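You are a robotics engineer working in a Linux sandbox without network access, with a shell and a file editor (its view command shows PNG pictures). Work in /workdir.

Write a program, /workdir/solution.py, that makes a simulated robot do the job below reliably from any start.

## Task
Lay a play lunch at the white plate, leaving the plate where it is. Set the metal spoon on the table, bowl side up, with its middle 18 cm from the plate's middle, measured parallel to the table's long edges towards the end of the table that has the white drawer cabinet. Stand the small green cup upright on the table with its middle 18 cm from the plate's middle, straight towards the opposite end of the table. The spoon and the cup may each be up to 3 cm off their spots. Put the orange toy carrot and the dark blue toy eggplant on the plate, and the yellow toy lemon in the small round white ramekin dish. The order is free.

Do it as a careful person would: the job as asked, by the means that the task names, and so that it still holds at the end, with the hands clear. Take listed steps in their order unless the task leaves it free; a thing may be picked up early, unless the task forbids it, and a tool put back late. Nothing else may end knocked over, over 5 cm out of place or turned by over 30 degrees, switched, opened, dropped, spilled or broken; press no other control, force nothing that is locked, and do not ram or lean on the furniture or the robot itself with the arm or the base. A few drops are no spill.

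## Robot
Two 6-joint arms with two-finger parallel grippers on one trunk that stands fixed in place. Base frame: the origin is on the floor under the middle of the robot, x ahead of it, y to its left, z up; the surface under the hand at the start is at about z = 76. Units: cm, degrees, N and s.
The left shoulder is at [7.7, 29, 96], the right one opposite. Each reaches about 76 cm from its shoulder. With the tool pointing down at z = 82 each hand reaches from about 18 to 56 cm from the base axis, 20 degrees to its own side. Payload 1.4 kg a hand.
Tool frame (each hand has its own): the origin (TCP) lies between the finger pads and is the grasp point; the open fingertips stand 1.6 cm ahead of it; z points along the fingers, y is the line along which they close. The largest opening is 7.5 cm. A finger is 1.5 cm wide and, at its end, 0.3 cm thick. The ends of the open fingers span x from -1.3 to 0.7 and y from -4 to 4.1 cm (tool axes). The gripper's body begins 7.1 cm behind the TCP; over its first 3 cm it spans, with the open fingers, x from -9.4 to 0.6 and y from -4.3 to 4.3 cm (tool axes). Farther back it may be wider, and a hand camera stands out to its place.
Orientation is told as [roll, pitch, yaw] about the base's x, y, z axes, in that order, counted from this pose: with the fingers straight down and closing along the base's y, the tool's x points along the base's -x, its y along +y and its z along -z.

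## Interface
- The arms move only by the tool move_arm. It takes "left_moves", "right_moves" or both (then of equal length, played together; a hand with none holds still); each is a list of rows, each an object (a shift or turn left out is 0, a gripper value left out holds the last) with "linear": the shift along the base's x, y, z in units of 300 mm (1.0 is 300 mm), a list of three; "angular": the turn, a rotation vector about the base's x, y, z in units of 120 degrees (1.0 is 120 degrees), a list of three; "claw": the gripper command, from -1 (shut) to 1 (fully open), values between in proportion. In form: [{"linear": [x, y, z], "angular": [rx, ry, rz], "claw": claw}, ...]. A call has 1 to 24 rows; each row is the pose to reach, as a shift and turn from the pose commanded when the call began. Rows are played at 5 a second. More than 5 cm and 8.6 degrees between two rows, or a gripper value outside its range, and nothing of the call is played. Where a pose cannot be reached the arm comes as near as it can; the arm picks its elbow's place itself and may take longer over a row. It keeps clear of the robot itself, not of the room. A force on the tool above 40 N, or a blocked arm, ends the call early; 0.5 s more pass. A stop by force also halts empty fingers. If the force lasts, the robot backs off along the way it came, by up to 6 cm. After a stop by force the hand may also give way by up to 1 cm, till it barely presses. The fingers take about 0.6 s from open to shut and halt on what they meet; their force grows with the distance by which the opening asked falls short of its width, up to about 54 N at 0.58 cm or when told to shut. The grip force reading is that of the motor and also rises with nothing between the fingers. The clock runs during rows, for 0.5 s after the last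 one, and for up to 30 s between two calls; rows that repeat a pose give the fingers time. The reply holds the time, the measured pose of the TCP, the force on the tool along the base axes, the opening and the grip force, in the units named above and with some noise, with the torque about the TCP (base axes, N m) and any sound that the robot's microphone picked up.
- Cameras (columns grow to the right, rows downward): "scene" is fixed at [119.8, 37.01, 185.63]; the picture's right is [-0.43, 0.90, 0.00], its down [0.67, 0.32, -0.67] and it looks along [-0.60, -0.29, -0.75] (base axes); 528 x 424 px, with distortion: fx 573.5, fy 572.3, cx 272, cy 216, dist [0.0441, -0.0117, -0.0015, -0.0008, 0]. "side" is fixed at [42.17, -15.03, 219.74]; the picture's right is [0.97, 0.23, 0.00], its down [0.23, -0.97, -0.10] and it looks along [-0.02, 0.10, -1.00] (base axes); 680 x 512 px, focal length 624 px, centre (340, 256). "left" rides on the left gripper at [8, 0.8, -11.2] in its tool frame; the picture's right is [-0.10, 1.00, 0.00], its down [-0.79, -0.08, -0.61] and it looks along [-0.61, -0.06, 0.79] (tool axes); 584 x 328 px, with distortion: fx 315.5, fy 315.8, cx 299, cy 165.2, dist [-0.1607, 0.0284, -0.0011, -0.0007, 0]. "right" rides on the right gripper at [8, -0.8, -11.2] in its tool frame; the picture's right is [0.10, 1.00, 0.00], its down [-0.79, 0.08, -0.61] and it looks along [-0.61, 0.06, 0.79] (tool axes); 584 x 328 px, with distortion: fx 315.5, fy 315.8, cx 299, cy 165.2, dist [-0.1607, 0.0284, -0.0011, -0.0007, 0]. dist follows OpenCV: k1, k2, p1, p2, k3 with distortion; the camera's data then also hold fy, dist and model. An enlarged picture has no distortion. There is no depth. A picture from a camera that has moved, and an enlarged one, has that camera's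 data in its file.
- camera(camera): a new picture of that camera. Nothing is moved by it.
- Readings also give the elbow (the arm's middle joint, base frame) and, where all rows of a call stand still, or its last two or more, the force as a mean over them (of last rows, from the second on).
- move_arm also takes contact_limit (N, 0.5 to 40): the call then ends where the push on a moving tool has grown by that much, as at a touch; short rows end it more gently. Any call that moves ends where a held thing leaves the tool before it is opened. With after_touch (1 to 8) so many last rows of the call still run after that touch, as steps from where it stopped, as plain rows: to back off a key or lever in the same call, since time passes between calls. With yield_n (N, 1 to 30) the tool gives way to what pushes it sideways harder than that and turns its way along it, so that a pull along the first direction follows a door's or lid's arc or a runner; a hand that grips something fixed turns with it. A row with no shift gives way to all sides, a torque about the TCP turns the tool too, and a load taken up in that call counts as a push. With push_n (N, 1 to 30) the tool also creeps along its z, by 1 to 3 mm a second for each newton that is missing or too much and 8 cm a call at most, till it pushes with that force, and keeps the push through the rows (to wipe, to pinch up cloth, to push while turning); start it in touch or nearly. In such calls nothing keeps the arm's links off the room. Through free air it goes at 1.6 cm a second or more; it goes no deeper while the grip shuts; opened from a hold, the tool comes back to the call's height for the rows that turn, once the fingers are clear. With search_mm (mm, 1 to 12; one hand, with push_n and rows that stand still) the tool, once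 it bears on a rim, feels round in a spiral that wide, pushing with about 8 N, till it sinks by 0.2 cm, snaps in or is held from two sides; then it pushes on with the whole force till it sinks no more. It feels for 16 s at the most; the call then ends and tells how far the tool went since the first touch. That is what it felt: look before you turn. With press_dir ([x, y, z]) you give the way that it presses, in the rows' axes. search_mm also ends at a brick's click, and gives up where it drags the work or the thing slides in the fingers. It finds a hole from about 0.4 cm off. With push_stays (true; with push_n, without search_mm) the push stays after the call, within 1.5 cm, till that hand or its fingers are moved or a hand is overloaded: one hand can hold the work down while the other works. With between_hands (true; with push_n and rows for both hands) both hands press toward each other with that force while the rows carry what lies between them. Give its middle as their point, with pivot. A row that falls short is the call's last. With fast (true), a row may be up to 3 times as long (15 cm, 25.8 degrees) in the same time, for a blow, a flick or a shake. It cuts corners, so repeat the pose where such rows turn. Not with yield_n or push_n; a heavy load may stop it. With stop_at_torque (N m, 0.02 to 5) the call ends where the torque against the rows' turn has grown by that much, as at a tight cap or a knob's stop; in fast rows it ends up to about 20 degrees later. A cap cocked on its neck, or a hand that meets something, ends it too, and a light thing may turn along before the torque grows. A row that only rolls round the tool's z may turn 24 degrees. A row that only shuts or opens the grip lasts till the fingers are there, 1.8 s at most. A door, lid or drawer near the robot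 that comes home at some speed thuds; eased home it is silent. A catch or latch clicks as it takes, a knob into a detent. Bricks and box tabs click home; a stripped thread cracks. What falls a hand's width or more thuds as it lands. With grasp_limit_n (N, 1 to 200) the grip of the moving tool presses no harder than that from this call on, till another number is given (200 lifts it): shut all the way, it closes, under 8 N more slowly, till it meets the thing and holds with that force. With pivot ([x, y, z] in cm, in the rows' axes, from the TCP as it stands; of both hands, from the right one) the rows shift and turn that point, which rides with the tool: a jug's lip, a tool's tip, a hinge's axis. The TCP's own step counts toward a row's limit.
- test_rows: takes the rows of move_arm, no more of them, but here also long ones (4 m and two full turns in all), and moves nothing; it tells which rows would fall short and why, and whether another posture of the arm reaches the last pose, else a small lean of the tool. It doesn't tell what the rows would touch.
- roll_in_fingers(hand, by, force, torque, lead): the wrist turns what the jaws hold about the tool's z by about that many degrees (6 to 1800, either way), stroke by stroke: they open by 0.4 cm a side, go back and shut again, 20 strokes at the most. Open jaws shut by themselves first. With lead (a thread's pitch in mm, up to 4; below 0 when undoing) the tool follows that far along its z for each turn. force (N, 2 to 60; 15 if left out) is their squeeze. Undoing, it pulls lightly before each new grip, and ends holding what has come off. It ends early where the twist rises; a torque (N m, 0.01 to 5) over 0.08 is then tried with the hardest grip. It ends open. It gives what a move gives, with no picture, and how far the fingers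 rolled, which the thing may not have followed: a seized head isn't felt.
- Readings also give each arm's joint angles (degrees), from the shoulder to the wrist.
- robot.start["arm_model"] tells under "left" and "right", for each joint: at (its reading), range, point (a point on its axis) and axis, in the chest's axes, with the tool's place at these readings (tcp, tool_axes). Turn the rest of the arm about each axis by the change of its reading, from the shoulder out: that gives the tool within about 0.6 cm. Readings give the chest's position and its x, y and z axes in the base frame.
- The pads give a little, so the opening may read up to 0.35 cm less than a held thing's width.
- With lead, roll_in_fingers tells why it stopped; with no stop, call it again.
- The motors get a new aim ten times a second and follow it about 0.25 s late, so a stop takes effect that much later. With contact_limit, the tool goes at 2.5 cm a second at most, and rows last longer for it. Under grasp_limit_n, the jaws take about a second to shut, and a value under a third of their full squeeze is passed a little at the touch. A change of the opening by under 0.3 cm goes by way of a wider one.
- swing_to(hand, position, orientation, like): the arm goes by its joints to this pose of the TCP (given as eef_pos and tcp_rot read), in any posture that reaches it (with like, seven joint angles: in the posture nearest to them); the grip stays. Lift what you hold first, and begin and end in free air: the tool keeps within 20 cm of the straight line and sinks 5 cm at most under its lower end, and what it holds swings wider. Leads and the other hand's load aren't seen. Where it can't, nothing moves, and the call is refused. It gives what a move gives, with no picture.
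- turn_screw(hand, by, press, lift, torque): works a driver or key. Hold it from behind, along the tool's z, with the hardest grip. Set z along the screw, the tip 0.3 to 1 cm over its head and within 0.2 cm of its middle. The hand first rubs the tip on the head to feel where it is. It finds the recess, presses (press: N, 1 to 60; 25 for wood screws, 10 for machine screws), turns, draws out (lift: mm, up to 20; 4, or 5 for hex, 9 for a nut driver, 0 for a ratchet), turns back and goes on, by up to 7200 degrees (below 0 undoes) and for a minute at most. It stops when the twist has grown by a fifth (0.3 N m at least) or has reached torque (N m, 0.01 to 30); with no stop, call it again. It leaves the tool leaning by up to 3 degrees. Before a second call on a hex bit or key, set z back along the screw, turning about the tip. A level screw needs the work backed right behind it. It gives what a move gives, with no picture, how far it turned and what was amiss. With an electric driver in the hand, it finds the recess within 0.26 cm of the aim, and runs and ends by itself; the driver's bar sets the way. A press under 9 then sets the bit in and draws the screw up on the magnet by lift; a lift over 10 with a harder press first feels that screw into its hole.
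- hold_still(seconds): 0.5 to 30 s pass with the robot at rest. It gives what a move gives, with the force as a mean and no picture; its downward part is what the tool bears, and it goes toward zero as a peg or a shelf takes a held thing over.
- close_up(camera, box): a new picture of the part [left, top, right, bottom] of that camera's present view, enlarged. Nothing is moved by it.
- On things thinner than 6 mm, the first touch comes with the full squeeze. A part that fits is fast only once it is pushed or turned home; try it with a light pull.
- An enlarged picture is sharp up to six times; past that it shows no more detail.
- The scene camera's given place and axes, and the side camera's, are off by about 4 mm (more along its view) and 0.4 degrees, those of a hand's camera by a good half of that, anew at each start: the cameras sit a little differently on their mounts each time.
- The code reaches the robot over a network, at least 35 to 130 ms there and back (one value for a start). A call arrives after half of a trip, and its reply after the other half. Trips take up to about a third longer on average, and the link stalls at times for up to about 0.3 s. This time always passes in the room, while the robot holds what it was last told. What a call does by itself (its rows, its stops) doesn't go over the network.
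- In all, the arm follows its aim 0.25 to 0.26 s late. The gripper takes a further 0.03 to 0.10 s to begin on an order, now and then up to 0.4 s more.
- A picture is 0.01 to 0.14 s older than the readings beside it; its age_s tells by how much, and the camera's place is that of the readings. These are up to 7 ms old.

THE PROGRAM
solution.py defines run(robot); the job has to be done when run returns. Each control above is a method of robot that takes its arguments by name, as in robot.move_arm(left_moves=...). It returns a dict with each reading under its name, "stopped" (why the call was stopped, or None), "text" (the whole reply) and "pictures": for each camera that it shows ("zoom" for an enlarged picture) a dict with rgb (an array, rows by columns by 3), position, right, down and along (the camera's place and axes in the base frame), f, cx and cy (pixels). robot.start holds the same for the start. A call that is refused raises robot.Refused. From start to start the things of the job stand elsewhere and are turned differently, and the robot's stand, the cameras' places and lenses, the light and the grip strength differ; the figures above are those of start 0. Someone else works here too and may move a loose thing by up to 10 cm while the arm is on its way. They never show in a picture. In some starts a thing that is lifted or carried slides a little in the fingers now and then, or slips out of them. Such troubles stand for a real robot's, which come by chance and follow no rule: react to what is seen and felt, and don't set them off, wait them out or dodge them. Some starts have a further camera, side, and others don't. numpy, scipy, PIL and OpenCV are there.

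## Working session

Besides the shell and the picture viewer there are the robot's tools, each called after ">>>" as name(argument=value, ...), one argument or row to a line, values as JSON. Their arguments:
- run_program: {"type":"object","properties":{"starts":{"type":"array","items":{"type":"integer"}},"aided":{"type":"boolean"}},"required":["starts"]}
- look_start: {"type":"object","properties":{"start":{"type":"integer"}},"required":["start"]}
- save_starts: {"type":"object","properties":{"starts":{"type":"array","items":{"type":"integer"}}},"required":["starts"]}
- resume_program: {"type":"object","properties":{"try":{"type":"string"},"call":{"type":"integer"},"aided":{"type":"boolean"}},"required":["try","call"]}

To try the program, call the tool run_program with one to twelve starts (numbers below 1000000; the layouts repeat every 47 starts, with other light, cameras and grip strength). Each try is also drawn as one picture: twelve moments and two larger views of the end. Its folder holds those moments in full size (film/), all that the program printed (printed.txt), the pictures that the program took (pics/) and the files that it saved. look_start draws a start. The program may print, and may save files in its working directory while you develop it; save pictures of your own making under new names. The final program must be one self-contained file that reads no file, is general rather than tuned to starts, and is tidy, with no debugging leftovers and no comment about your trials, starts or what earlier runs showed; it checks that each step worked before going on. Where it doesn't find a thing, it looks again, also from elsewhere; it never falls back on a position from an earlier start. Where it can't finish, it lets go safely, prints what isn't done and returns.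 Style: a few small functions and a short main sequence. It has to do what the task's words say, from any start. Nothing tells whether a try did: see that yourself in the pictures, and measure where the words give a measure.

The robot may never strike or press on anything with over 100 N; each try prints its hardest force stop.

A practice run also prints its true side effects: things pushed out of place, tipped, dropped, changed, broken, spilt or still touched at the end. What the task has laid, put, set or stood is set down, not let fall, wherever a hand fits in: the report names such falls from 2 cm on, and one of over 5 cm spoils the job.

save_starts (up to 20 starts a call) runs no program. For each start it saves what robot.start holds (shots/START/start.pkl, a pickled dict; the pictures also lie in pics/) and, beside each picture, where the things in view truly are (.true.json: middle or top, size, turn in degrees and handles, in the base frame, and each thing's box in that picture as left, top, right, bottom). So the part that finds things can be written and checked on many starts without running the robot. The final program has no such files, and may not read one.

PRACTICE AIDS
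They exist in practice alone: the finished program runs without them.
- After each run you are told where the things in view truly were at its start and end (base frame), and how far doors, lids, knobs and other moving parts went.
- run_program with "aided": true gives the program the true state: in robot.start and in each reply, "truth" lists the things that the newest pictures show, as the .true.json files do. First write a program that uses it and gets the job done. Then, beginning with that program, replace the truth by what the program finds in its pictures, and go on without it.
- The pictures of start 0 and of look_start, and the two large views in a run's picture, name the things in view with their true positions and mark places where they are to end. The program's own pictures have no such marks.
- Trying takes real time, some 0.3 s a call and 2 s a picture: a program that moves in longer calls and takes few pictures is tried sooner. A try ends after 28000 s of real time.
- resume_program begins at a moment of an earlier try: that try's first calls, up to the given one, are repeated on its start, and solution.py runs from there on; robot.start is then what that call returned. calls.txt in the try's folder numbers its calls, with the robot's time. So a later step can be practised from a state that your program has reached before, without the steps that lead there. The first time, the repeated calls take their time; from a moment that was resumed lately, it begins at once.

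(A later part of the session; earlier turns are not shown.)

View /workdir/dev/end025.png

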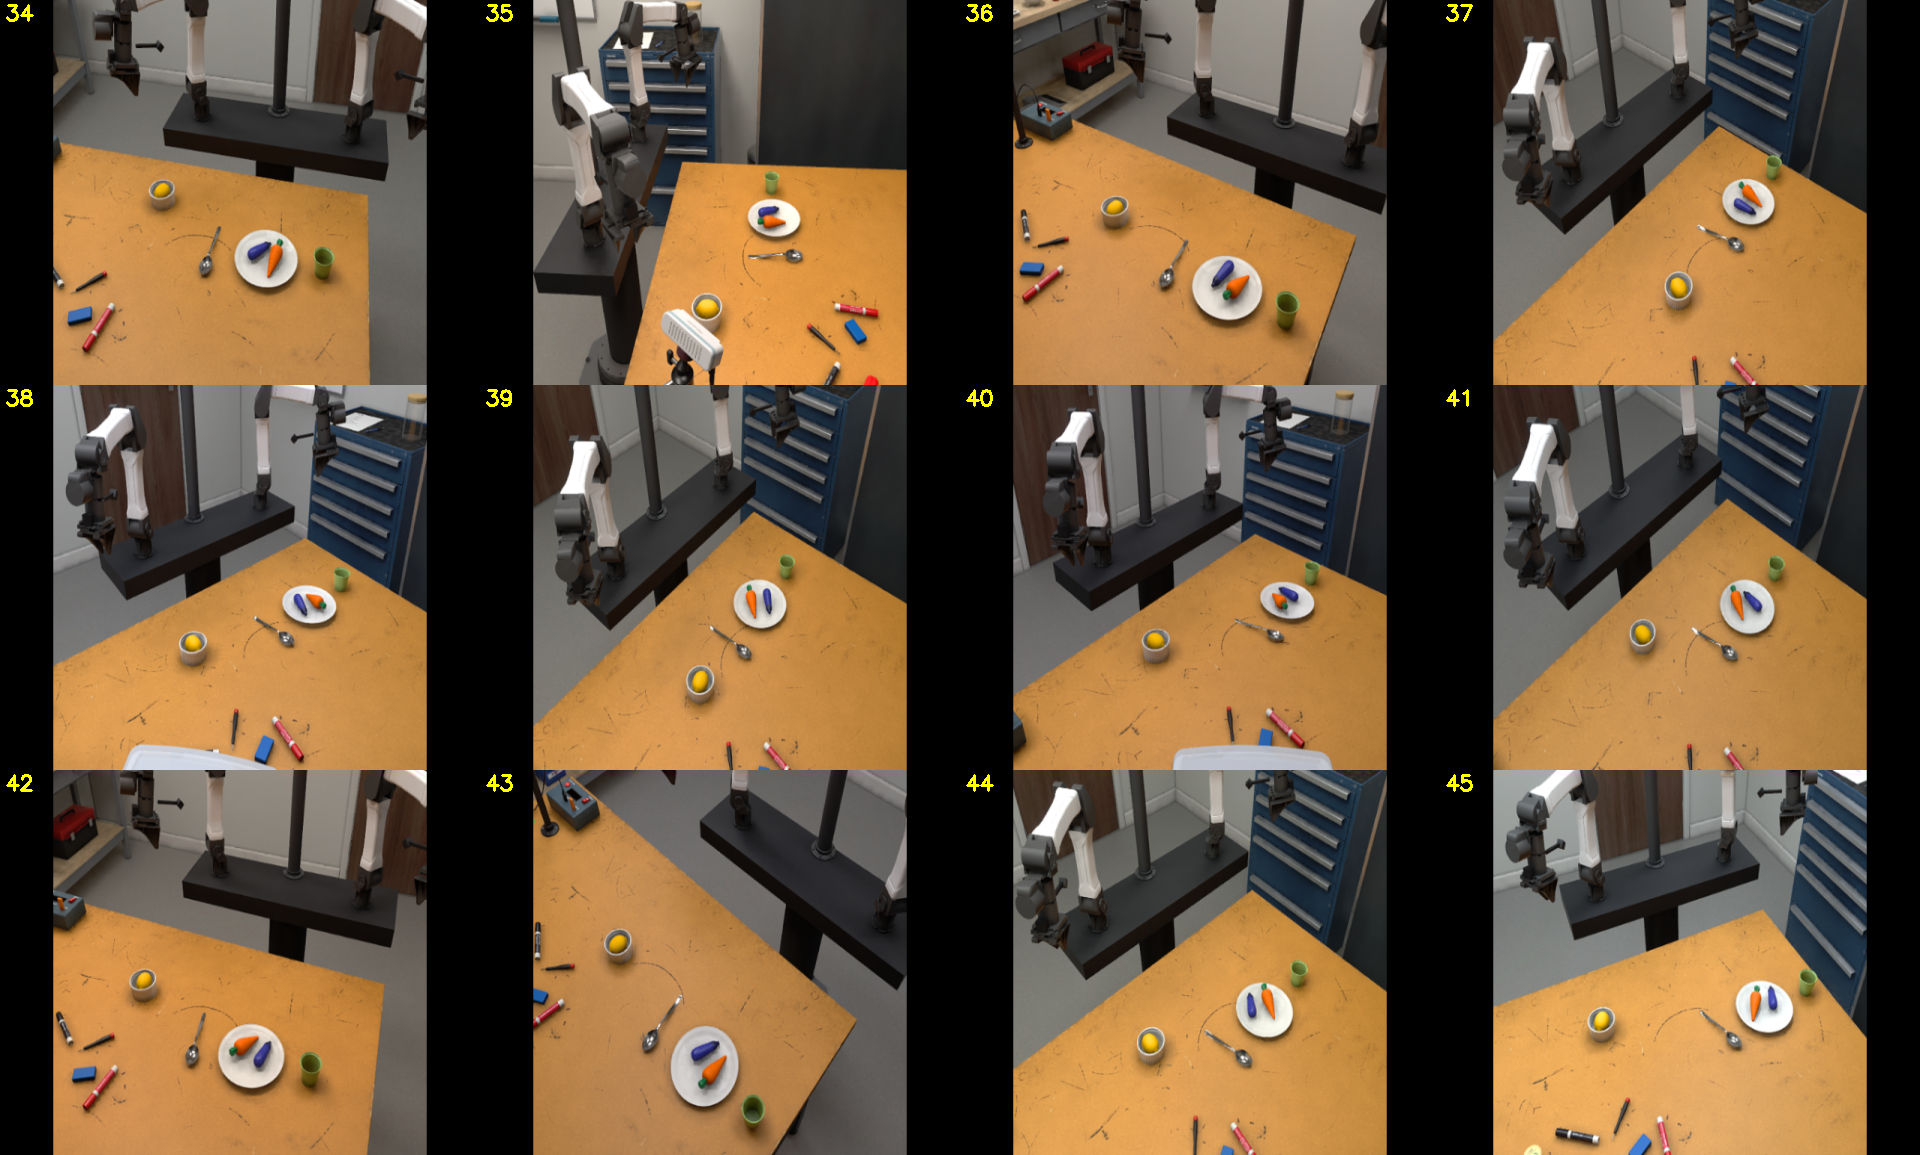

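View /workdir/dev/spoon025.png

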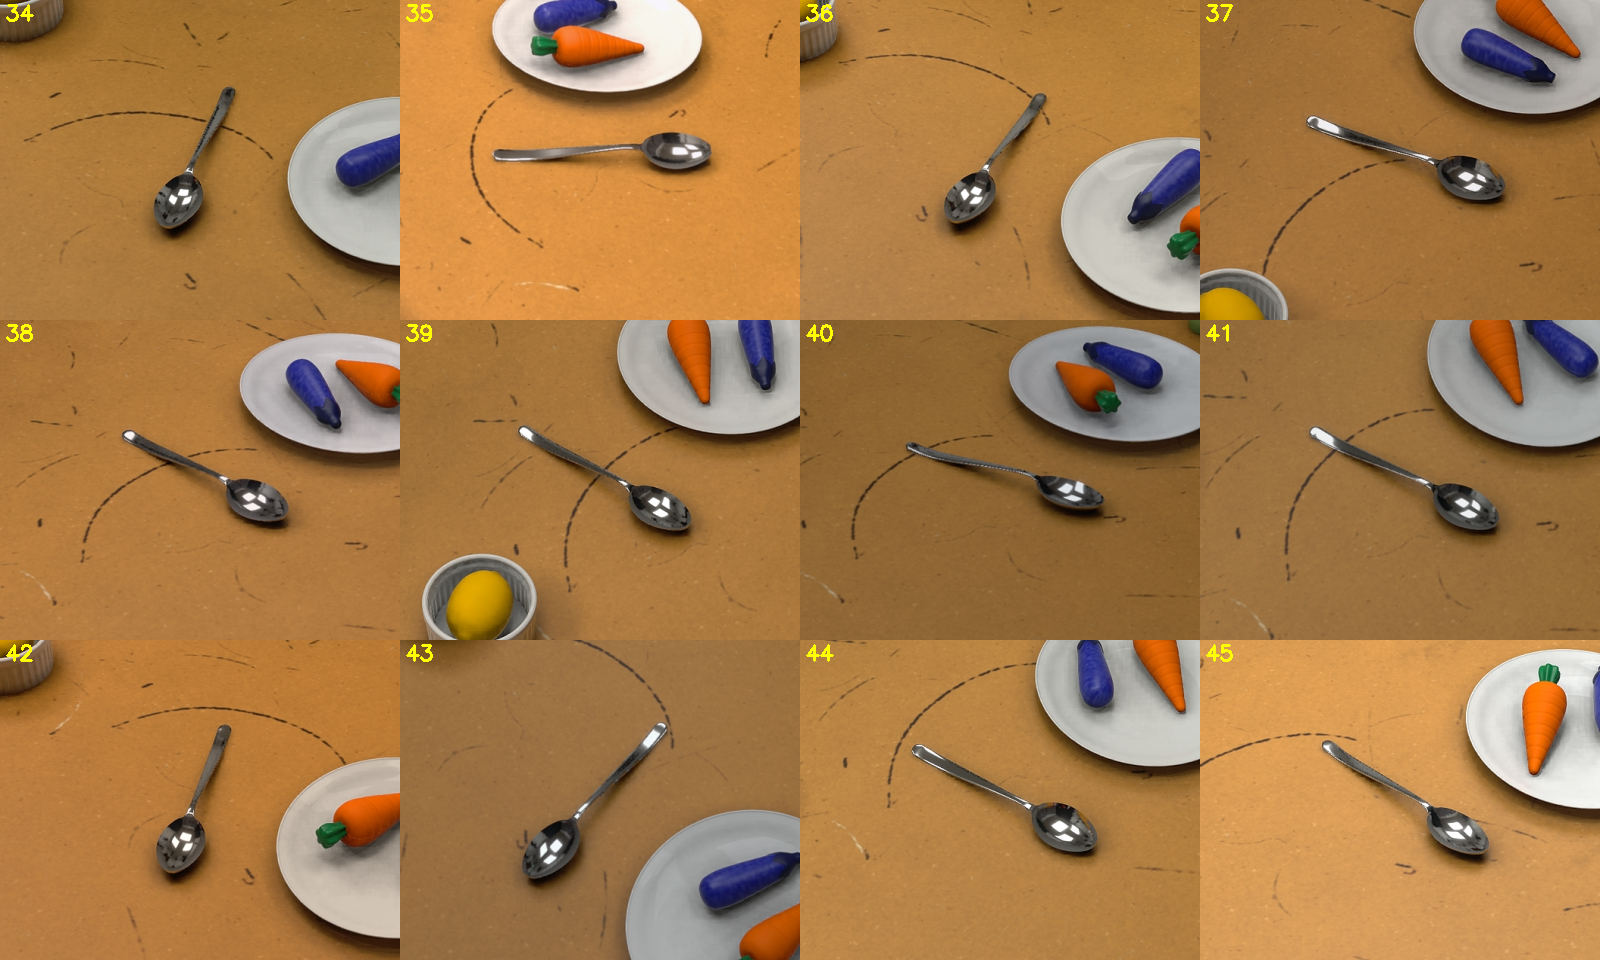

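View /workdir/runs/025_start35/film.png

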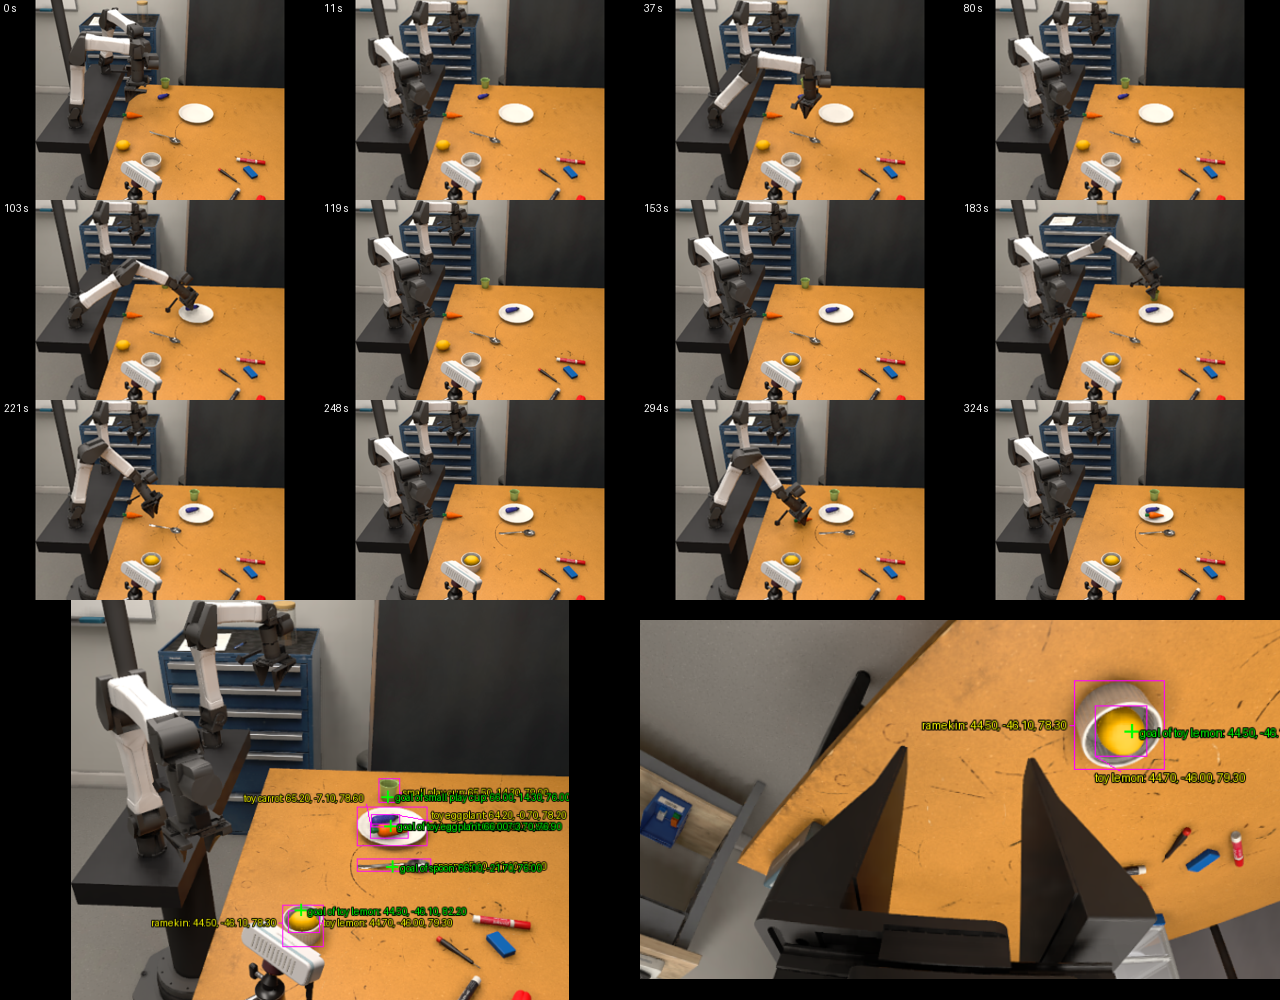

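```bash
cd /workdir; python3 -c "
import os,random
random.seed(5)
used={int(d.split('start')[1]) for d in os.listdir('runs')}
o=[46]+[l+47*random.randrange(100,21000) for l in (3,11,20,22,19,32,13,6,35,24,1)]
print(o,[s%47 for s in o],used&set(o))"
```

```text
[46, 964020, 398101, 556876, 821018, 49369, 721811, 388233, 84559, 246268, 179047, 577255] [46, 3, 11, 20, 22, 19, 32, 13, 6, 35, 24, 1] set()
```

>>> run_program(
  starts=[46,964020,398101,556876,821018,49369,721811,388233,84559,246268,179047,577255],
)

```text
start 46: the program ran to its end; ended at 268 s after 223 calls; force stops 0; side effects: none; picture: runs/026_start46/film.png
truly, at the start (base frame, cm): spoon middle [36.5, -16.7, 76.9], turned -30.0 degrees; work table top [85.0, -30.0, 76.0], turned -90.0 degrees; small play cup middle [56.5, 21.1, 79.0], turned 63.0 degrees; toy carrot middle [29.9, 7.1, 78.0], turned -105.0 degrees; side plate middle [61.9, -2.4, 77.0], turned -90.0 degrees; toy eggplant middle [37.6, 19.0, 77.6], turned 91.0 degrees; toy lemon middle [40.0, -44.7, 78.5], turned -14.0 degrees; ramekin middle [53.4, -38.7, 78.3], turned 28.0 degrees
truly, at the end (base frame, cm): spoon middle [61.8, -20.1, 76.9], turned 3.0 degrees; work table top [85.0, -30.0, 76.0], turned -90.0 degrees; small play cup middle [62.0, 16.0, 79.0], turned 56.0 degrees; toy carrot middle [61.1, -6.1, 78.6], turned -166.0 degrees; side plate middle [61.9, -2.4, 77.0], turned -90.0 degrees; toy eggplant middle [59.4, -0.6, 78.2], turned 39.0 degrees; toy lemon middle [53.3, -38.8, 79.3], turned -19.0 degrees; ramekin middle [53.3, -38.8, 78.3], turned 28.0 degrees
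The lunch is laid.

start 964020: the program ran to its end; ended at 241 s after 208 calls; force stops 0; side effects: none; picture: runs/026_start964020/film.png
truly, at the start (base frame, cm): spoon middle [38.0, 17.3, 76.9], turned 15.0 degrees; work table top [81.3, 46.0, 76.0], turned -45.0 degrees; small play cup middle [12.4, 51.2, 79.0], turned 172.0 degrees; toy carrot middle [23.5, 28.7, 78.0], turned 73.0 degrees; side plate middle [51.3, 50.8, 77.0], turned -45.0 degrees; toy eggplant middle [20.2, 43.1, 77.6], turned -169.0 degrees; toy lemon middle [47.7, 3.8, 78.5], turned 140.0 degrees; ramekin middle [68.9, 16.6, 78.3], turned -59.0 degrees
truly, at the end (base frame, cm): spoon middle [63.9, 37.5, 76.9], turned 31.0 degrees; work table top [81.3, 46.0, 76.0], turned -45.0 degrees; small play cup middle [38.4, 62.8, 79.0], turned 146.0 degrees; toy carrot middle [47.7, 50.6, 78.6], turned 120.0 degrees; side plate middle [51.3, 50.8, 77.0], turned -45.0 degrees; toy eggplant middle [54.3, 50.7, 78.2], turned 101.0 degrees; toy lemon middle [68.7, 16.3, 79.3], turned 156.0 degrees; ramekin middle [68.8, 16.5, 78.3], turned -58.0 degrees
The lunch is laid.

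start 398101: the program ran to its end; ended at 261 s after 205 calls; force stops 0; side effects: none; picture: runs/026_start398101/film.png
truly, at the start (base frame, cm): spoon middle [29.0, -34.1, 76.9], turned -75.0 degrees; work table top [42.4, -77.8, 76.0], turned -135.0 degrees; small play cup middle [45.4, 1.3, 79.0], turned -41.0 degrees; toy carrot middle [32.8, -11.8, 78.0], turned -133.0 degrees; side plate middle [49.9, -51.5, 77.0], turned -135.0 degrees; toy eggplant middle [41.9, -13.8, 77.6], turned 23.0 degrees; toy lemon middle [-1.6, -53.8, 78.5], turned -141.0 degrees; ramekin middle [2.5, -65.5, 78.3], turned -172.0 degrees
truly, at the end (base frame, cm): spoon middle [37.8, -63.7, 76.9], turned -50.0 degrees; work table top [42.4, -77.8, 76.0], turned -135.0 degrees; small play cup middle [62.9, -38.1, 79.0], turned -96.0 degrees; toy carrot middle [47.3, -48.9, 78.6], turned -150.0 degrees; side plate middle [49.9, -51.5, 77.0], turned -135.0 degrees; toy eggplant middle [49.5, -53.8, 78.2], turned -9.0 degrees; toy lemon middle [2.8, -65.8, 79.3], turned -90.0 degrees; ramekin middle [2.6, -65.5, 78.3], turned -172.0 degrees; small screwdriver middle [23.6, -87.6, 76.7], turned -88.0 degrees
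The lunch is laid.

start 556876: the program ran to its end; ended at 373 s after 287 calls; force stops 0; side effects: none; picture: runs/026_start556876/film.png
truly, at the start (base frame, cm): spoon middle [50.1, -17.9, 76.9], turned -30.0 degrees; work table top [90.0, -25.0, 76.0], turned -90.0 degrees; small play cup middle [38.3, 26.9, 79.0], turned -138.0 degrees; toy carrot middle [34.4, 0.5, 78.0], turned -161.0 degrees; side plate middle [75.5, -2.4, 77.0], turned -90.0 degrees; toy eggplant middle [43.3, 9.7, 77.6], turned -38.0 degrees; toy lemon middle [39.4, -30.2, 78.5], turned 122.0 degrees; ramekin middle [52.1, -33.6, 78.3], turned -108.0 degrees
truly, at the end (base frame, cm): spoon middle [75.7, -20.1, 76.9], turned 11.0 degrees; work table top [90.0, -25.0, 76.0], turned -90.0 degrees; small play cup middle [74.9, 15.3, 79.0], turned 170.0 degrees; toy carrot middle [71.5, -0.9, 78.6], turned -153.0 degrees; side plate middle [75.5, -2.4, 77.0], turned -90.0 degrees; toy eggplant middle [73.7, -5.7, 78.2], turned -148.0 degrees; toy lemon middle [52.1, -33.6, 79.3], turned 168.0 degrees; ramekin middle [52.1, -33.6, 78.3], turned -108.0 degrees
The lunch is laid.

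start 821018: the program ran to its end; ended at 419 s after 318 calls; force stops 0; side effects: none; picture: runs/026_start821018/film.png
truly, at the start (base frame, cm): spoon middle [33.5, -4.7, 76.9], turned -30.0 degrees; work table top [85.0, -25.0, 76.0], turned -90.0 degrees; small play cup middle [52.5, 35.2, 79.0], turned 164.0 degrees; toy carrot middle [29.9, 8.8, 78.0], turned 156.0 degrees; side plate middle [71.0, 1.3, 77.0], turned -90.0 degrees; toy eggplant middle [30.0, 28.0, 77.6], turned 155.0 degrees; toy lemon middle [41.0, -34.0, 78.5], turned 165.0 degrees; ramekin middle [57.8, -44.3, 78.3], turned 111.0 degrees
truly, at the end (base frame, cm): spoon middle [70.8, -16.8, 76.9], turned 13.0 degrees; work table top [85.0, -25.0, 76.0], turned -90.0 degrees; small play cup middle [70.9, 19.3, 79.0], turned 155.0 degrees; toy carrot middle [69.7, -2.0, 78.6], turned -147.0 degrees; side plate middle [71.0, 1.3, 77.0], turned -90.0 degrees; toy eggplant middle [69.7, 4.5, 78.2], turned 172.0 degrees; toy lemon middle [57.6, -44.5, 79.3], turned 171.0 degrees; ramekin middle [57.8, -44.3, 78.3], turned 111.0 degrees; recorder power switch middle [32.9, -87.9, 82.4], turned to -11.0 degrees (shut -11.0, open 11.0)
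truly, parts that move: recorder power switch turns from -11 (shut) to 11 (open) degrees: -11 at the start, -11 to -11 on the way, -11 at the end
The lunch is laid.

start 49369: the program ran to its end; ended at 290 s after 241 calls; force stops 0; side effects: none; picture: runs/026_start49369/film.png
truly, at the start (base frame, cm): spoon middle [41.6, -8.9, 76.9], turned -30.0 degrees; work table top [90.0, -30.0, 76.0], turned -90.0 degrees; small play cup middle [54.0, 18.7, 79.0], turned -159.0 degrees; toy carrot middle [44.9, 5.2, 78.0], turned 167.0 degrees; side plate middle [67.3, 0.4, 77.0], turned -90.0 degrees; toy eggplant middle [35.1, 15.0, 77.6], turned -64.0 degrees; toy lemon middle [43.6, -39.3, 78.5], turned -27.0 degrees; ramekin middle [62.0, -45.3, 78.3], turned -87.0 degrees
truly, at the end (base frame, cm): spoon middle [67.2, -17.3, 76.9], turned 13.0 degrees; work table top [90.0, -30.0, 76.0], turned -90.0 degrees; small play cup middle [67.4, 17.6, 79.0], turned -150.0 degrees; toy carrot middle [66.3, 3.3, 78.6], turned 161.0 degrees; side plate middle [67.3, 0.4, 77.0], turned -90.0 degrees; toy eggplant middle [66.9, -3.3, 78.2], turned -158.0 degrees; toy lemon middle [62.0, -45.8, 79.3], turned -7.0 degrees; ramekin middle [61.9, -45.5, 78.3], turned -86.0 degrees
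The lunch is laid.

start 721811: the program ran to its end; ended at 339 s after 264 calls; force stops 0; side effects: none; picture: runs/026_start721811/film.png
truly, at the start (base frame, cm): spoon middle [36.2, -1.0, 76.9], turned -30.0 degrees; work table top [85.0, -20.0, 76.0], turned -90.0 degrees; small play cup middle [49.7, 23.6, 79.0], turned -167.0 degrees; toy carrot middle [38.1, 13.3, 78.0], turned 73.0 degrees; side plate middle [67.2, -0.4, 77.0], turned -90.0 degrees; toy eggplant middle [29.4, 33.0, 77.6], turned 136.0 degrees; toy lemon middle [31.9, -36.7, 78.5], turned 54.0 degrees; ramekin middle [55.3, -40.8, 78.3], turned -84.0 degrees
truly, at the end (base frame, cm): spoon middle [67.2, -17.8, 76.9], turned 10.0 degrees; work table top [85.0, -20.0, 76.0], turned -90.0 degrees; small play cup middle [67.0, 17.0, 79.0], turned -163.0 degrees; toy carrot middle [65.6, 2.6, 78.6], turned 158.0 degrees; side plate middle [67.2, -0.4, 77.0], turned -90.0 degrees; toy eggplant middle [67.8, -2.7, 78.2], turned -158.0 degrees; toy lemon middle [55.2, -40.7, 79.3], turned 0.0 degrees; ramekin middle [55.3, -40.8, 78.3], turned -84.0 degrees; recorder power switch middle [32.9, -82.9, 82.4], turned to -11.0 degrees (shut -11.0, open 11.0); memory stick middle [38.9, -82.9, 83.9], turned -90.0 degrees
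truly, parts that move: recorder power switch turns from -11 (shut) to 11 (open) degrees: -11 at the start, -11 to -11 on the way, -11 at the end
The lunch is laid.

start 388233: the program ran to its end; ended at 254 s after 205 calls; force stops 0; side effects: none; picture: runs/026_start388233/film.png
truly, at the start (base frame, cm): spoon middle [44.5, -16.4, 76.9], turned -30.0 degrees; work table top [85.0, -20.0, 76.0], turned -90.0 degrees; small play cup middle [50.8, 37.6, 79.0], turned -163.0 degrees; toy carrot middle [33.5, 2.0, 78.0], turned -85.0 degrees; side plate middle [60.1, 13.9, 77.0], turned -90.0 degrees; toy eggplant middle [34.0, 26.8, 77.6], turned 89.0 degrees; toy lemon middle [28.5, -32.2, 78.5], turned -106.0 degrees; ramekin middle [44.8, -37.3, 78.3], turned -167.0 degrees
truly, at the end (base frame, cm): spoon middle [60.1, -4.5, 76.9], turned 9.0 degrees; work table top [85.0, -20.0, 76.0], turned -90.0 degrees; small play cup middle [59.9, 32.2, 79.0], turned -172.0 degrees; toy carrot middle [60.1, 17.0, 78.6], turned 0.0 degrees; side plate middle [60.1, 13.9, 77.0], turned -90.0 degrees; toy eggplant middle [60.0, 10.9, 78.2], turned 170.0 degrees; toy lemon middle [44.9, -37.3, 79.3], turned 150.0 degrees; ramekin middle [44.8, -37.3, 78.3], turned -167.0 degrees; recorder power switch middle [32.9, -82.9, 82.4], turned to -11.0 degrees (shut -11.0, open 11.0)
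truly, parts that move: recorder power switch turns from -11 (shut) to 11 (open) degrees: -11 at the start, -11 to -11 on the way, -11 at the end
The lunch is laid.

start 84559: the program ran to its end; ended at 264 s after 215 calls; force stops 0; side effects: none; picture: runs/026_start84559/film.png
truly, at the start (base frame, cm): spoon middle [47.9, -6.0, 76.9], turned -30.0 degrees; work table top [85.0, -20.0, 76.0], turned -90.0 degrees; small play cup middle [43.6, 35.5, 79.0], turned 138.0 degrees; toy carrot middle [27.6, 12.1, 78.0], turned -82.0 degrees; side plate middle [60.2, 13.4, 77.0], turned -90.0 degrees; toy eggplant middle [37.5, 12.9, 77.6], turned 77.0 degrees; toy lemon middle [31.3, -35.6, 78.5], turned 167.0 degrees; ramekin middle [49.0, -21.2, 78.3], turned 106.0 degrees
truly, at the end (base frame, cm): spoon middle [60.0, -4.2, 76.9], turned -18.0 degrees; work table top [85.0, -20.0, 76.0], turned -90.0 degrees; small play cup middle [60.0, 31.8, 79.0], turned 129.0 degrees; toy carrot middle [61.0, 16.5, 78.6], turned -11.0 degrees; side plate middle [60.2, 13.4, 77.0], turned -90.0 degrees; toy eggplant middle [59.6, 10.6, 78.2], turned 159.0 degrees; toy lemon middle [49.0, -21.3, 79.3], turned -170.0 degrees; ramekin middle [49.0, -21.2, 78.3], turned 106.0 degrees; recorder power switch middle [32.9, -82.9, 82.4], turned to -11.0 degrees (shut -11.0, open 11.0); memory stick middle [38.9, -82.9, 83.9], turned -90.0 degrees
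truly, parts that move: recorder power switch turns from -11 (shut) to 11 (open) degrees: -11 at the start, -11 to -11 on the way, -11 at the end
Setback: the spoon is not where it was
The lunch is laid.

start 246268: the program ran to its end; ended at 309 s after 251 calls; force stops 0; side effects: none; picture: runs/026_start246268/film.png
truly, at the start (base frame, cm): spoon middle [49.0, -25.3, 76.9], turned -30.0 degrees; work table top [85.0, -30.0, 76.0], turned -90.0 degrees; small play cup middle [46.2, 29.4, 79.0], turned -41.0 degrees; toy carrot middle [29.8, -8.4, 78.0], turned -165.0 degrees; side plate middle [66.0, -3.7, 77.0], turned -90.0 degrees; toy eggplant middle [46.1, 15.1, 77.6], turned -138.0 degrees; toy lemon middle [29.6, -35.2, 78.5], turned 13.0 degrees; ramekin middle [44.5, -46.1, 78.3], turned 36.0 degrees
truly, at the end (base frame, cm): spoon middle [65.9, -21.2, 76.9], turned 0.0 degrees; work table top [85.0, -30.0, 76.0], turned -90.0 degrees; small play cup middle [66.2, 14.6, 79.0], turned -57.0 degrees; toy carrot middle [66.4, -0.4, 78.6], turned 163.0 degrees; side plate middle [66.0, -3.7, 77.0], turned -90.0 degrees; toy eggplant middle [66.7, -5.9, 78.2], turned -159.0 degrees; toy lemon middle [44.4, -46.4, 79.3], turned -42.0 degrees; ramekin middle [44.4, -46.4, 78.3], turned 34.0 degrees
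The lunch is laid.

start 179047: the program ran to its end; ended at 270 s after 216 calls; force stops 0; side effects: none; picture: runs/026_start179047/film.png
truly, at the start (base frame, cm): spoon middle [33.4, -10.7, 76.9], turned -30.0 degrees; work table top [85.0, -20.0, 76.0], turned -90.0 degrees; small play cup middle [57.5, 26.2, 79.0], turned 140.0 degrees; toy carrot middle [42.4, 10.0, 78.0], turned -54.0 degrees; side plate middle [67.6, 1.5, 77.0], turned -90.0 degrees; toy eggplant middle [33.9, 30.6, 77.6], turned 119.0 degrees; toy lemon middle [29.9, -27.9, 78.5], turned 138.0 degrees; ramekin middle [44.4, -32.1, 78.3], turned -86.0 degrees
truly, at the end (base frame, cm): spoon middle [65.7, -16.3, 76.9], turned 10.0 degrees; work table top [85.0, -20.0, 76.0], turned -90.0 degrees; small play cup middle [67.5, 19.7, 79.0], turned 139.0 degrees; toy carrot middle [66.7, 5.0, 78.7], turned -10.0 degrees; side plate middle [67.6, 1.5, 77.0], turned -90.0 degrees; toy eggplant middle [65.3, -0.5, 78.2], turned 162.0 degrees; toy lemon middle [44.2, -32.2, 79.3], turned 131.0 degrees; ramekin middle [44.4, -32.2, 78.3], turned -86.0 degrees; recorder power switch middle [32.9, -82.9, 82.4], turned to -11.0 degrees (shut -11.0, open 11.0); memory stick middle [38.9, -82.9, 83.9], turned -90.0 degrees
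truly, parts that move: recorder power switch turns from -11 (shut) to 11 (open) degrees: -11 at the start, -11 to -11 on the way, -11 at the end
The lunch is laid.

start 577255: the program ran to its end; ended at 315 s after 247 calls; force stops 0; side effects: none; picture: runs/026_start577255/film.png
truly, at the start (base frame, cm): spoon middle [38.7, -12.5, 76.9], turned -30.0 degrees; work table top [80.0, -25.0, 76.0], turned -90.0 degrees; small play cup middle [44.8, 17.0, 79.0], turned -137.0 degrees; toy carrot middle [27.3, 9.6, 78.0], turned 89.0 degrees; side plate middle [66.5, 0.1, 77.0], turned -90.0 degrees; toy eggplant middle [30.6, 28.1, 77.6], turned -48.0 degrees; toy lemon middle [34.7, -42.2, 78.5], turned -148.0 degrees; ramekin middle [49.0, -45.2, 78.3], turned -69.0 degrees
truly, at the end (base frame, cm): spoon middle [66.1, -18.0, 76.9], turned 9.0 degrees; work table top [80.0, -25.0, 76.0], turned -90.0 degrees; small play cup middle [66.4, 18.1, 79.0], turned -122.0 degrees; toy carrot middle [64.2, 2.3, 78.6], turned 39.0 degrees; side plate middle [66.5, 0.1, 77.0], turned -90.0 degrees; toy eggplant middle [66.2, -3.4, 78.2], turned -150.0 degrees; toy lemon middle [49.2, -45.1, 79.3], turned 159.0 degrees; ramekin middle [49.0, -45.2, 78.3], turned -69.0 degrees; recorder power switch middle [27.9, -87.9, 82.4], turned to -11.0 degrees (shut -11.0, open 11.0); memory stick middle [33.9, -87.9, 83.9], turned -90.0 degrees
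truly, parts that move: recorder power switch turns from -11 (shut) to 11 (open) degrees: -11 at the start, -11 to -11 on the way, -11 at the end
The lunch is laid.
```

```bash
cd /workdir/dev; python3 - <<'E'
import numpy as np,cv2,glob
# table turn; plate at start, ramekin at start; end: spoon, cup, carrot, plate, eggplant, lemon, ramekin
D={46:[-90,(61.9,-2.4),(53.4,-38.7),(61.8,-20.1),(62.0,16.0),(61.1,-6.1),(61.9,-2.4),(59.4,-0.6),(53.3,-38.8),(53.3,-38.8)],
964020:[-45,(51.3,50.8),(68.9,16.6),(63.9,37.5),(38.4,62.8),(47.7,50.6),(51.3,50.8),(54.3,50.7),(68.7,16.3),(68.8,16.5)],
398101:[-135,(49.9,-51.5),(2.5,-65.5),(37.8,-63.7),(62.9,-38.1),(47.3,-48.9),(49.9,-51.5),(49.5,-53.8),(2.8,-65.8),(2.6,-65.5)],
556876:[-90,(75.5,-2.4),(52.1,-33.6),(75.7,-20.1),(74.9,15.3),(71.5,-0.9),(75.5,-2.4),(73.7,-5.7),(52.1,-33.6),(52.1,-33.6)],
821018:[-90,(71.0,1.3),(57.8,-44.3),(70.8,-16.8),(70.9,19.3),(69.7,-2.0),(71.0,1.3),(69.7,4.5),(57.6,-44.5),(57.8,-44.3)],
49369:[-90,(67.3,0.4),(62.0,-45.3),(67.2,-17.3),(67.4,17.6),(66.3,3.3),(67.3,0.4),(66.9,-3.3),(62.0,-45.8),(61.9,-45.5)],
721811:[-90,(67.2,-0.4),(55.3,-40.8),(67.2,-17.8),(67.0,17.0),(65.6,2.6),(67.2,-0.4),(67.8,-2.7),(55.2,-40.7),(55.3,-40.8)],
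388233:[-90,(60.1,13.9),(44.8,-37.3),(60.1,-4.5),(59.9,32.2),(60.1,17.0),(60.1,13.9),(60.0,10.9),(44.9,-37.3),(44.8,-37.3)],
84559:[-90,(60.2,13.4),(49.0,-21.2),(60.0,-4.2),(60.0,31.8),(61.0,16.5),(60.2,13.4),(59.6,10.6),(49.0,-21.3),(49.0,-21.2)],
246268:[-90,(66.0,-3.7),(44.5,-46.1),(65.9,-21.2),(66.2,14.6),(66.4,-0.4),(66.0,-3.7),(66.7,-5.9),(44.4,-46.4),(44.4,-46.4)],
179047:[-90,(67.6,1.5),(44.4,-32.1),(65.7,-16.3),(67.5,19.7),(66.7,5.0),(67.6,1.5),(65.3,-0.5),(44.2,-32.2),(44.4,-32.2)],
577255:[-90,(66.5,0.1),(49.0,-45.2),(66.1,-18.0),(66.4,18.1),(64.2,2.3),(66.5,0.1),(66.2,-3.4),(49.2,-45.1),(49.0,-45.2)]}
n=np.linalg.norm;T=[];S=[]
for s,v in D.items():
    a,p0,r0,sp,cu,ca,p,eg,le,r=map(np.array,v);u=18*np.array([np.cos(np.radians(a)),np.sin(np.radians(a))])
    print(s,'spoon %.1f cup %.1f carrot %.1f egg %.1f lemon %.1f plate moved %.1f ramekin moved %.1f'%(n(sp-p-u),n(cu-p+u),n(ca-p),n(eg-p),n(le-r),n(p-p0),n(r-r0)))
    im=cv2.imread(sorted(glob.glob(f'../runs/026_start{s}/film/*.png'))[-1])
    im=cv2.resize(im,(480,385),interpolation=cv2.INTER_AREA);cv2.putText(im,str(s),(5,20),0,0.7,(0,255,255),2);T.append(im)
    z=cv2.imread(sorted(glob.glob(f'../runs/026_start{s}/pics/*_zoom.png'))[-1]);z=cv2.resize(z,(400,320),interpolation=cv2.INTER_AREA);cv2.putText(z,str(s),(5,20),0,0.7,(0,255,255),2);S.append(z)
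cv2.imwrite('end026.png',np.vstack([np.hstack(T[i:i+4]) for i in (0,4,8)]))
cv2.imwrite('spoon026.png',np.vstack([np.hstack(S[i:i+4]) for i in (0,4,8)]))
E
cd ..; cmp solution.py runs/026_start46/solution.py && cmp solution.py runs/025_start34/solution.py && echo same; grep -h -v "lunch is laid" runs/02[56]_*/printed.txt; grep -il "thud\|left the" runs/02[56]_*/calls.txt; head -5 runs/026_start46/calls.txt
```

```text
46 spoon 0.3 cup 0.4 carrot 3.8 egg 3.1 lemon 0.0 plate moved 0.0 ramekin moved 0.1
964020 spoon 0.6 cup 0.7 carrot 3.6 egg 3.0 lemon 0.2 plate moved 0.0 ramekin moved 0.1
398101 spoon 0.8 cup 0.7 carrot 3.7 egg 2.3 lemon 0.4 plate moved 0.0 ramekin moved 0.1
556876 spoon 0.4 cup 0.7 carrot 4.3 egg 3.8 lemon 0.0 plate moved 0.0 ramekin moved 0.0
821018 spoon 0.2 cup 0.1 carrot 3.5 egg 3.5 lemon 0.3 plate moved 0.0 ramekin moved 0.0
49369 spoon 0.3 cup 0.8 carrot 3.1 egg 3.7 lemon 0.3 plate moved 0.0 ramekin moved 0.2
721811 spoon 0.6 cup 0.6 carrot 3.4 egg 2.4 lemon 0.1 plate moved 0.0 ramekin moved 0.0
388233 spoon 0.4 cup 0.4 carrot 3.1 egg 3.0 lemon 0.1 plate moved 0.0 ramekin moved 0.0
84559 spoon 0.4 cup 0.4 carrot 3.2 egg 2.9 lemon 0.1 plate moved 0.0 ramekin moved 0.0
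246268 spoon 0.5 cup 0.4 carrot 3.3 egg 2.3 lemon 0.0 plate moved 0.0 ramekin moved 0.3
179047 spoon 1.9 cup 0.2 carrot 3.6 egg 3.0 lemon 0.2 plate moved 0.0 ramekin moved 0.1
577255 spoon 0.4 cup 0.1 carrot 3.2 egg 3.5 lemon 0.2 plate moved 0.0 ramekin moved 0.0
same
Setback: the spoon is not where it was
Setback: the spoon is not where it was
1 3.3 s move_arm
2 5.7 s move_arm
3 5.7 s camera
4 5.9 s camera
5 6.7 s camera
```

View /workdir/dev/end026.png

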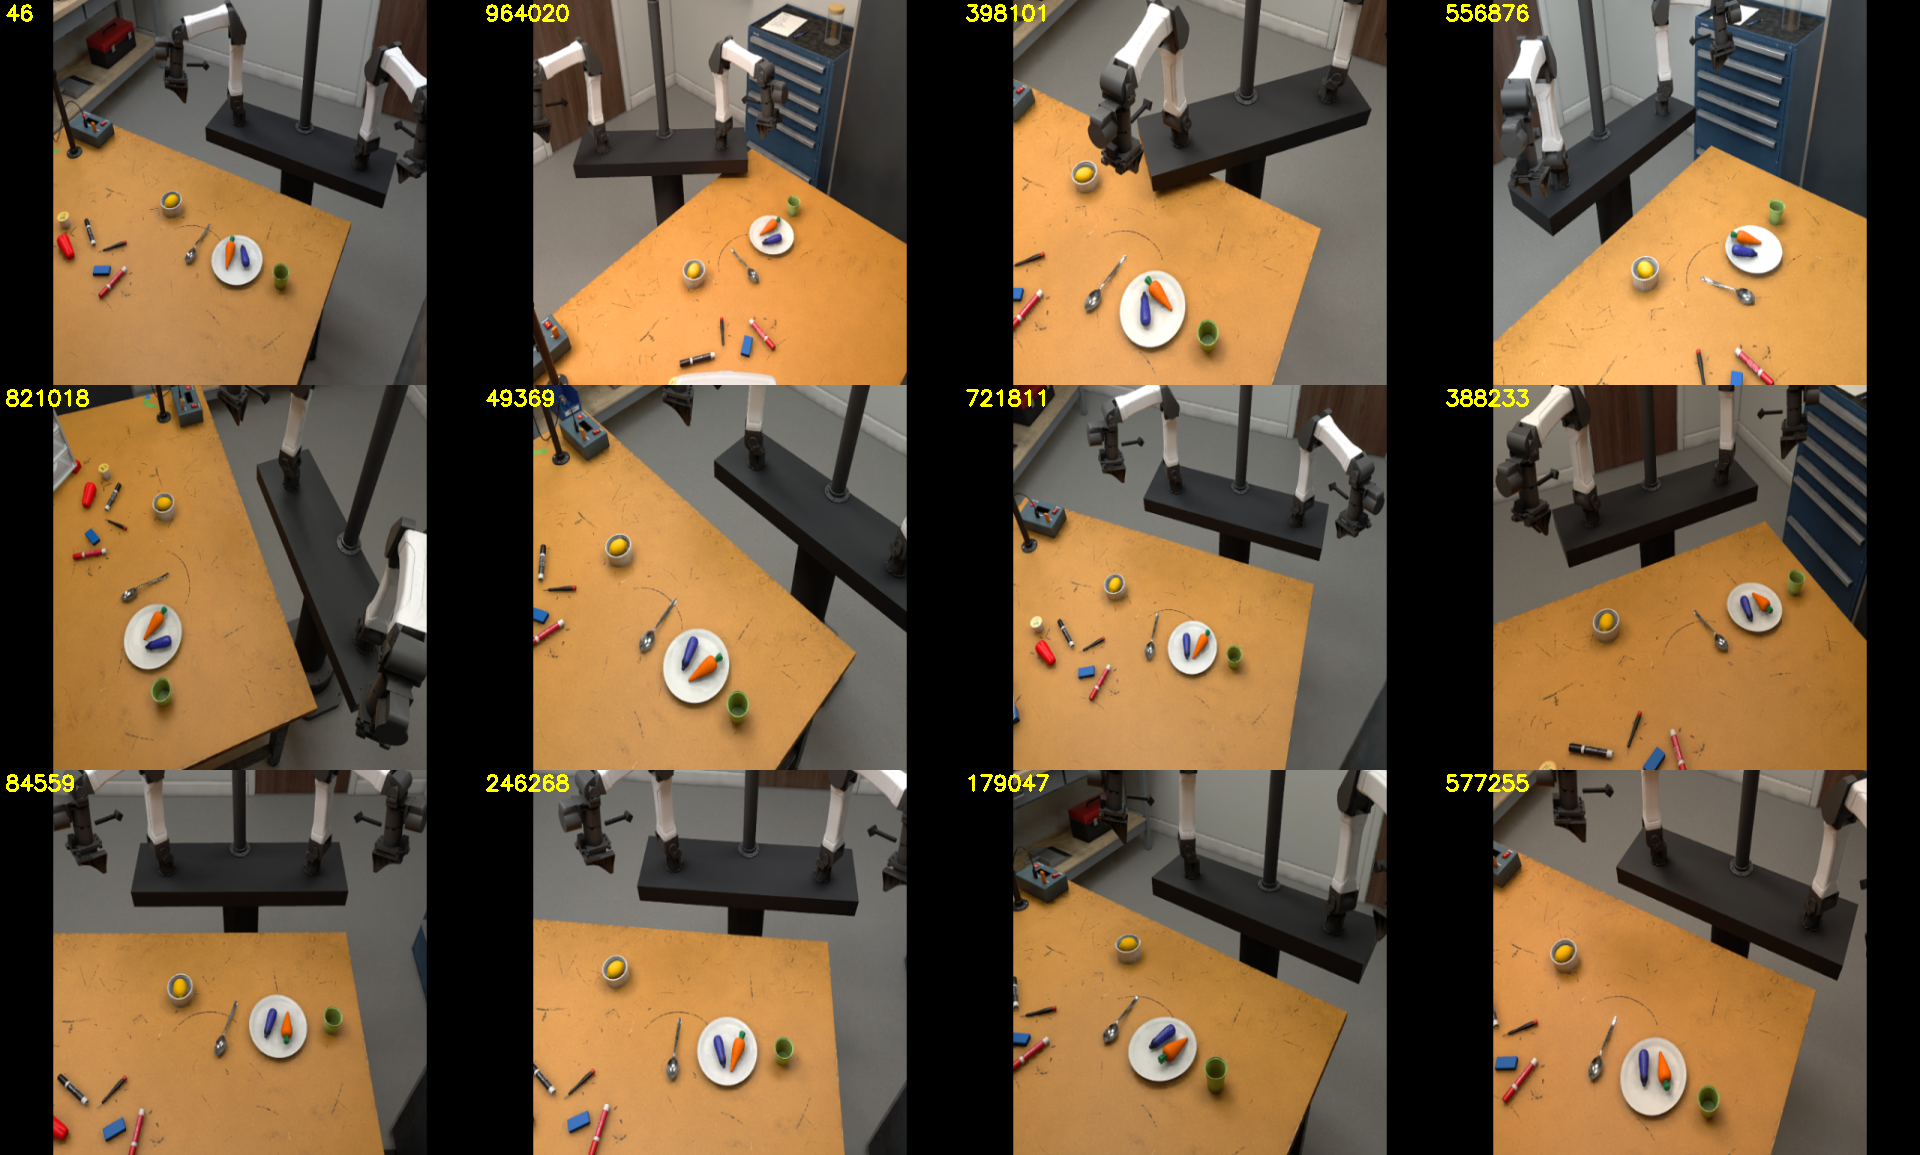

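View /workdir/dev/spoon026.png

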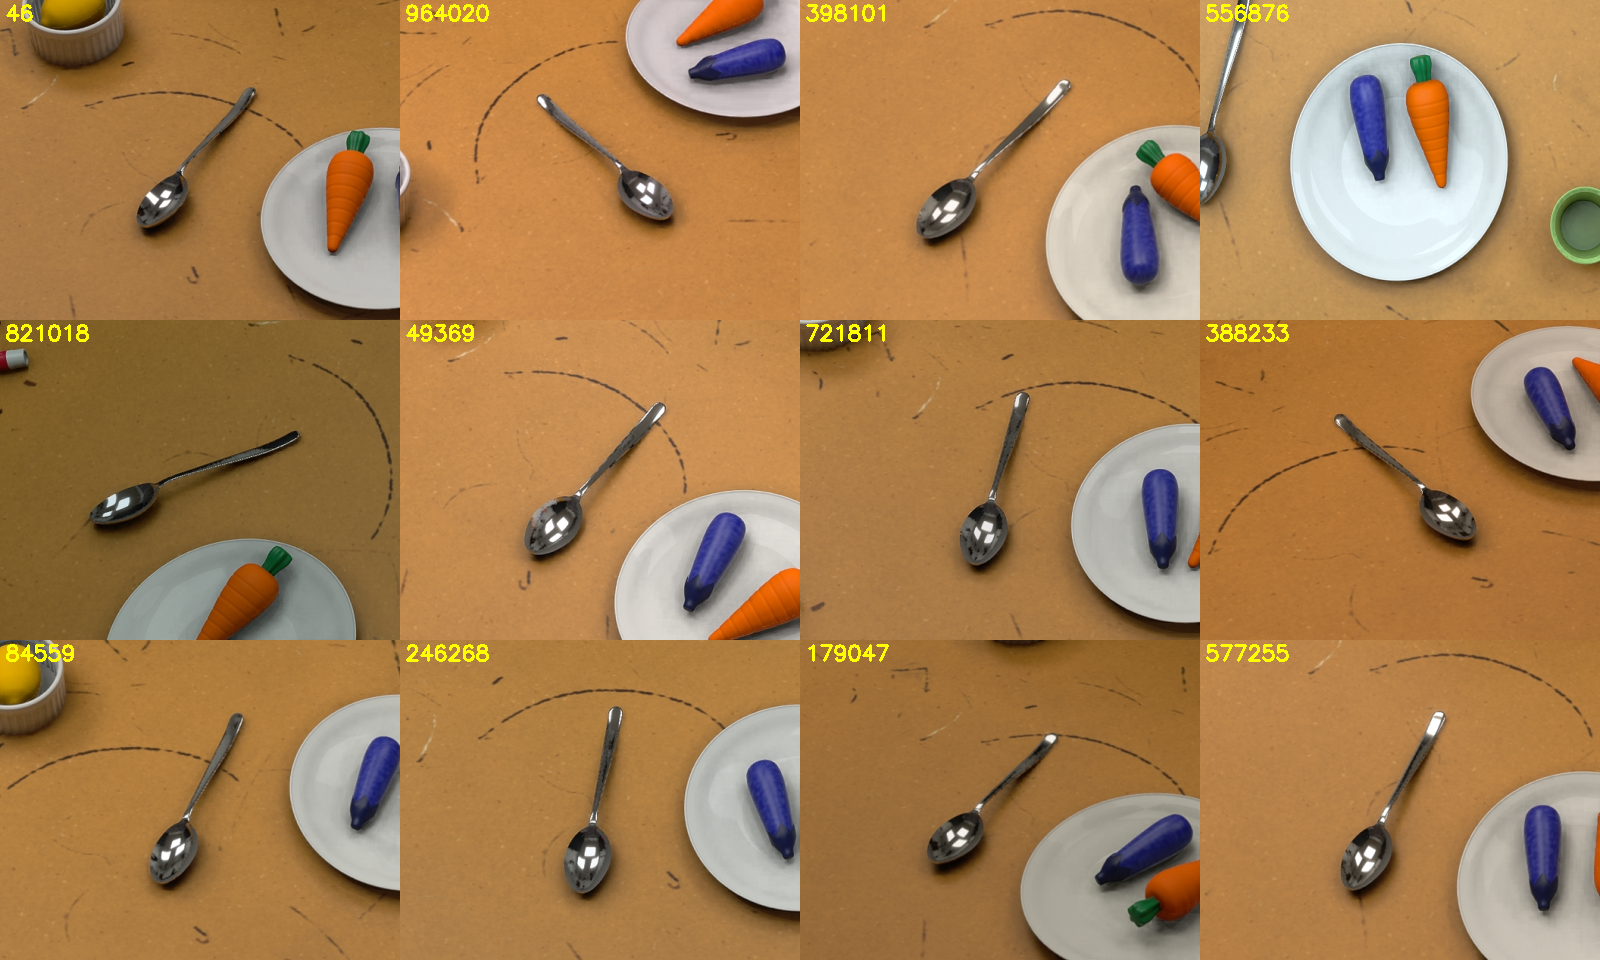

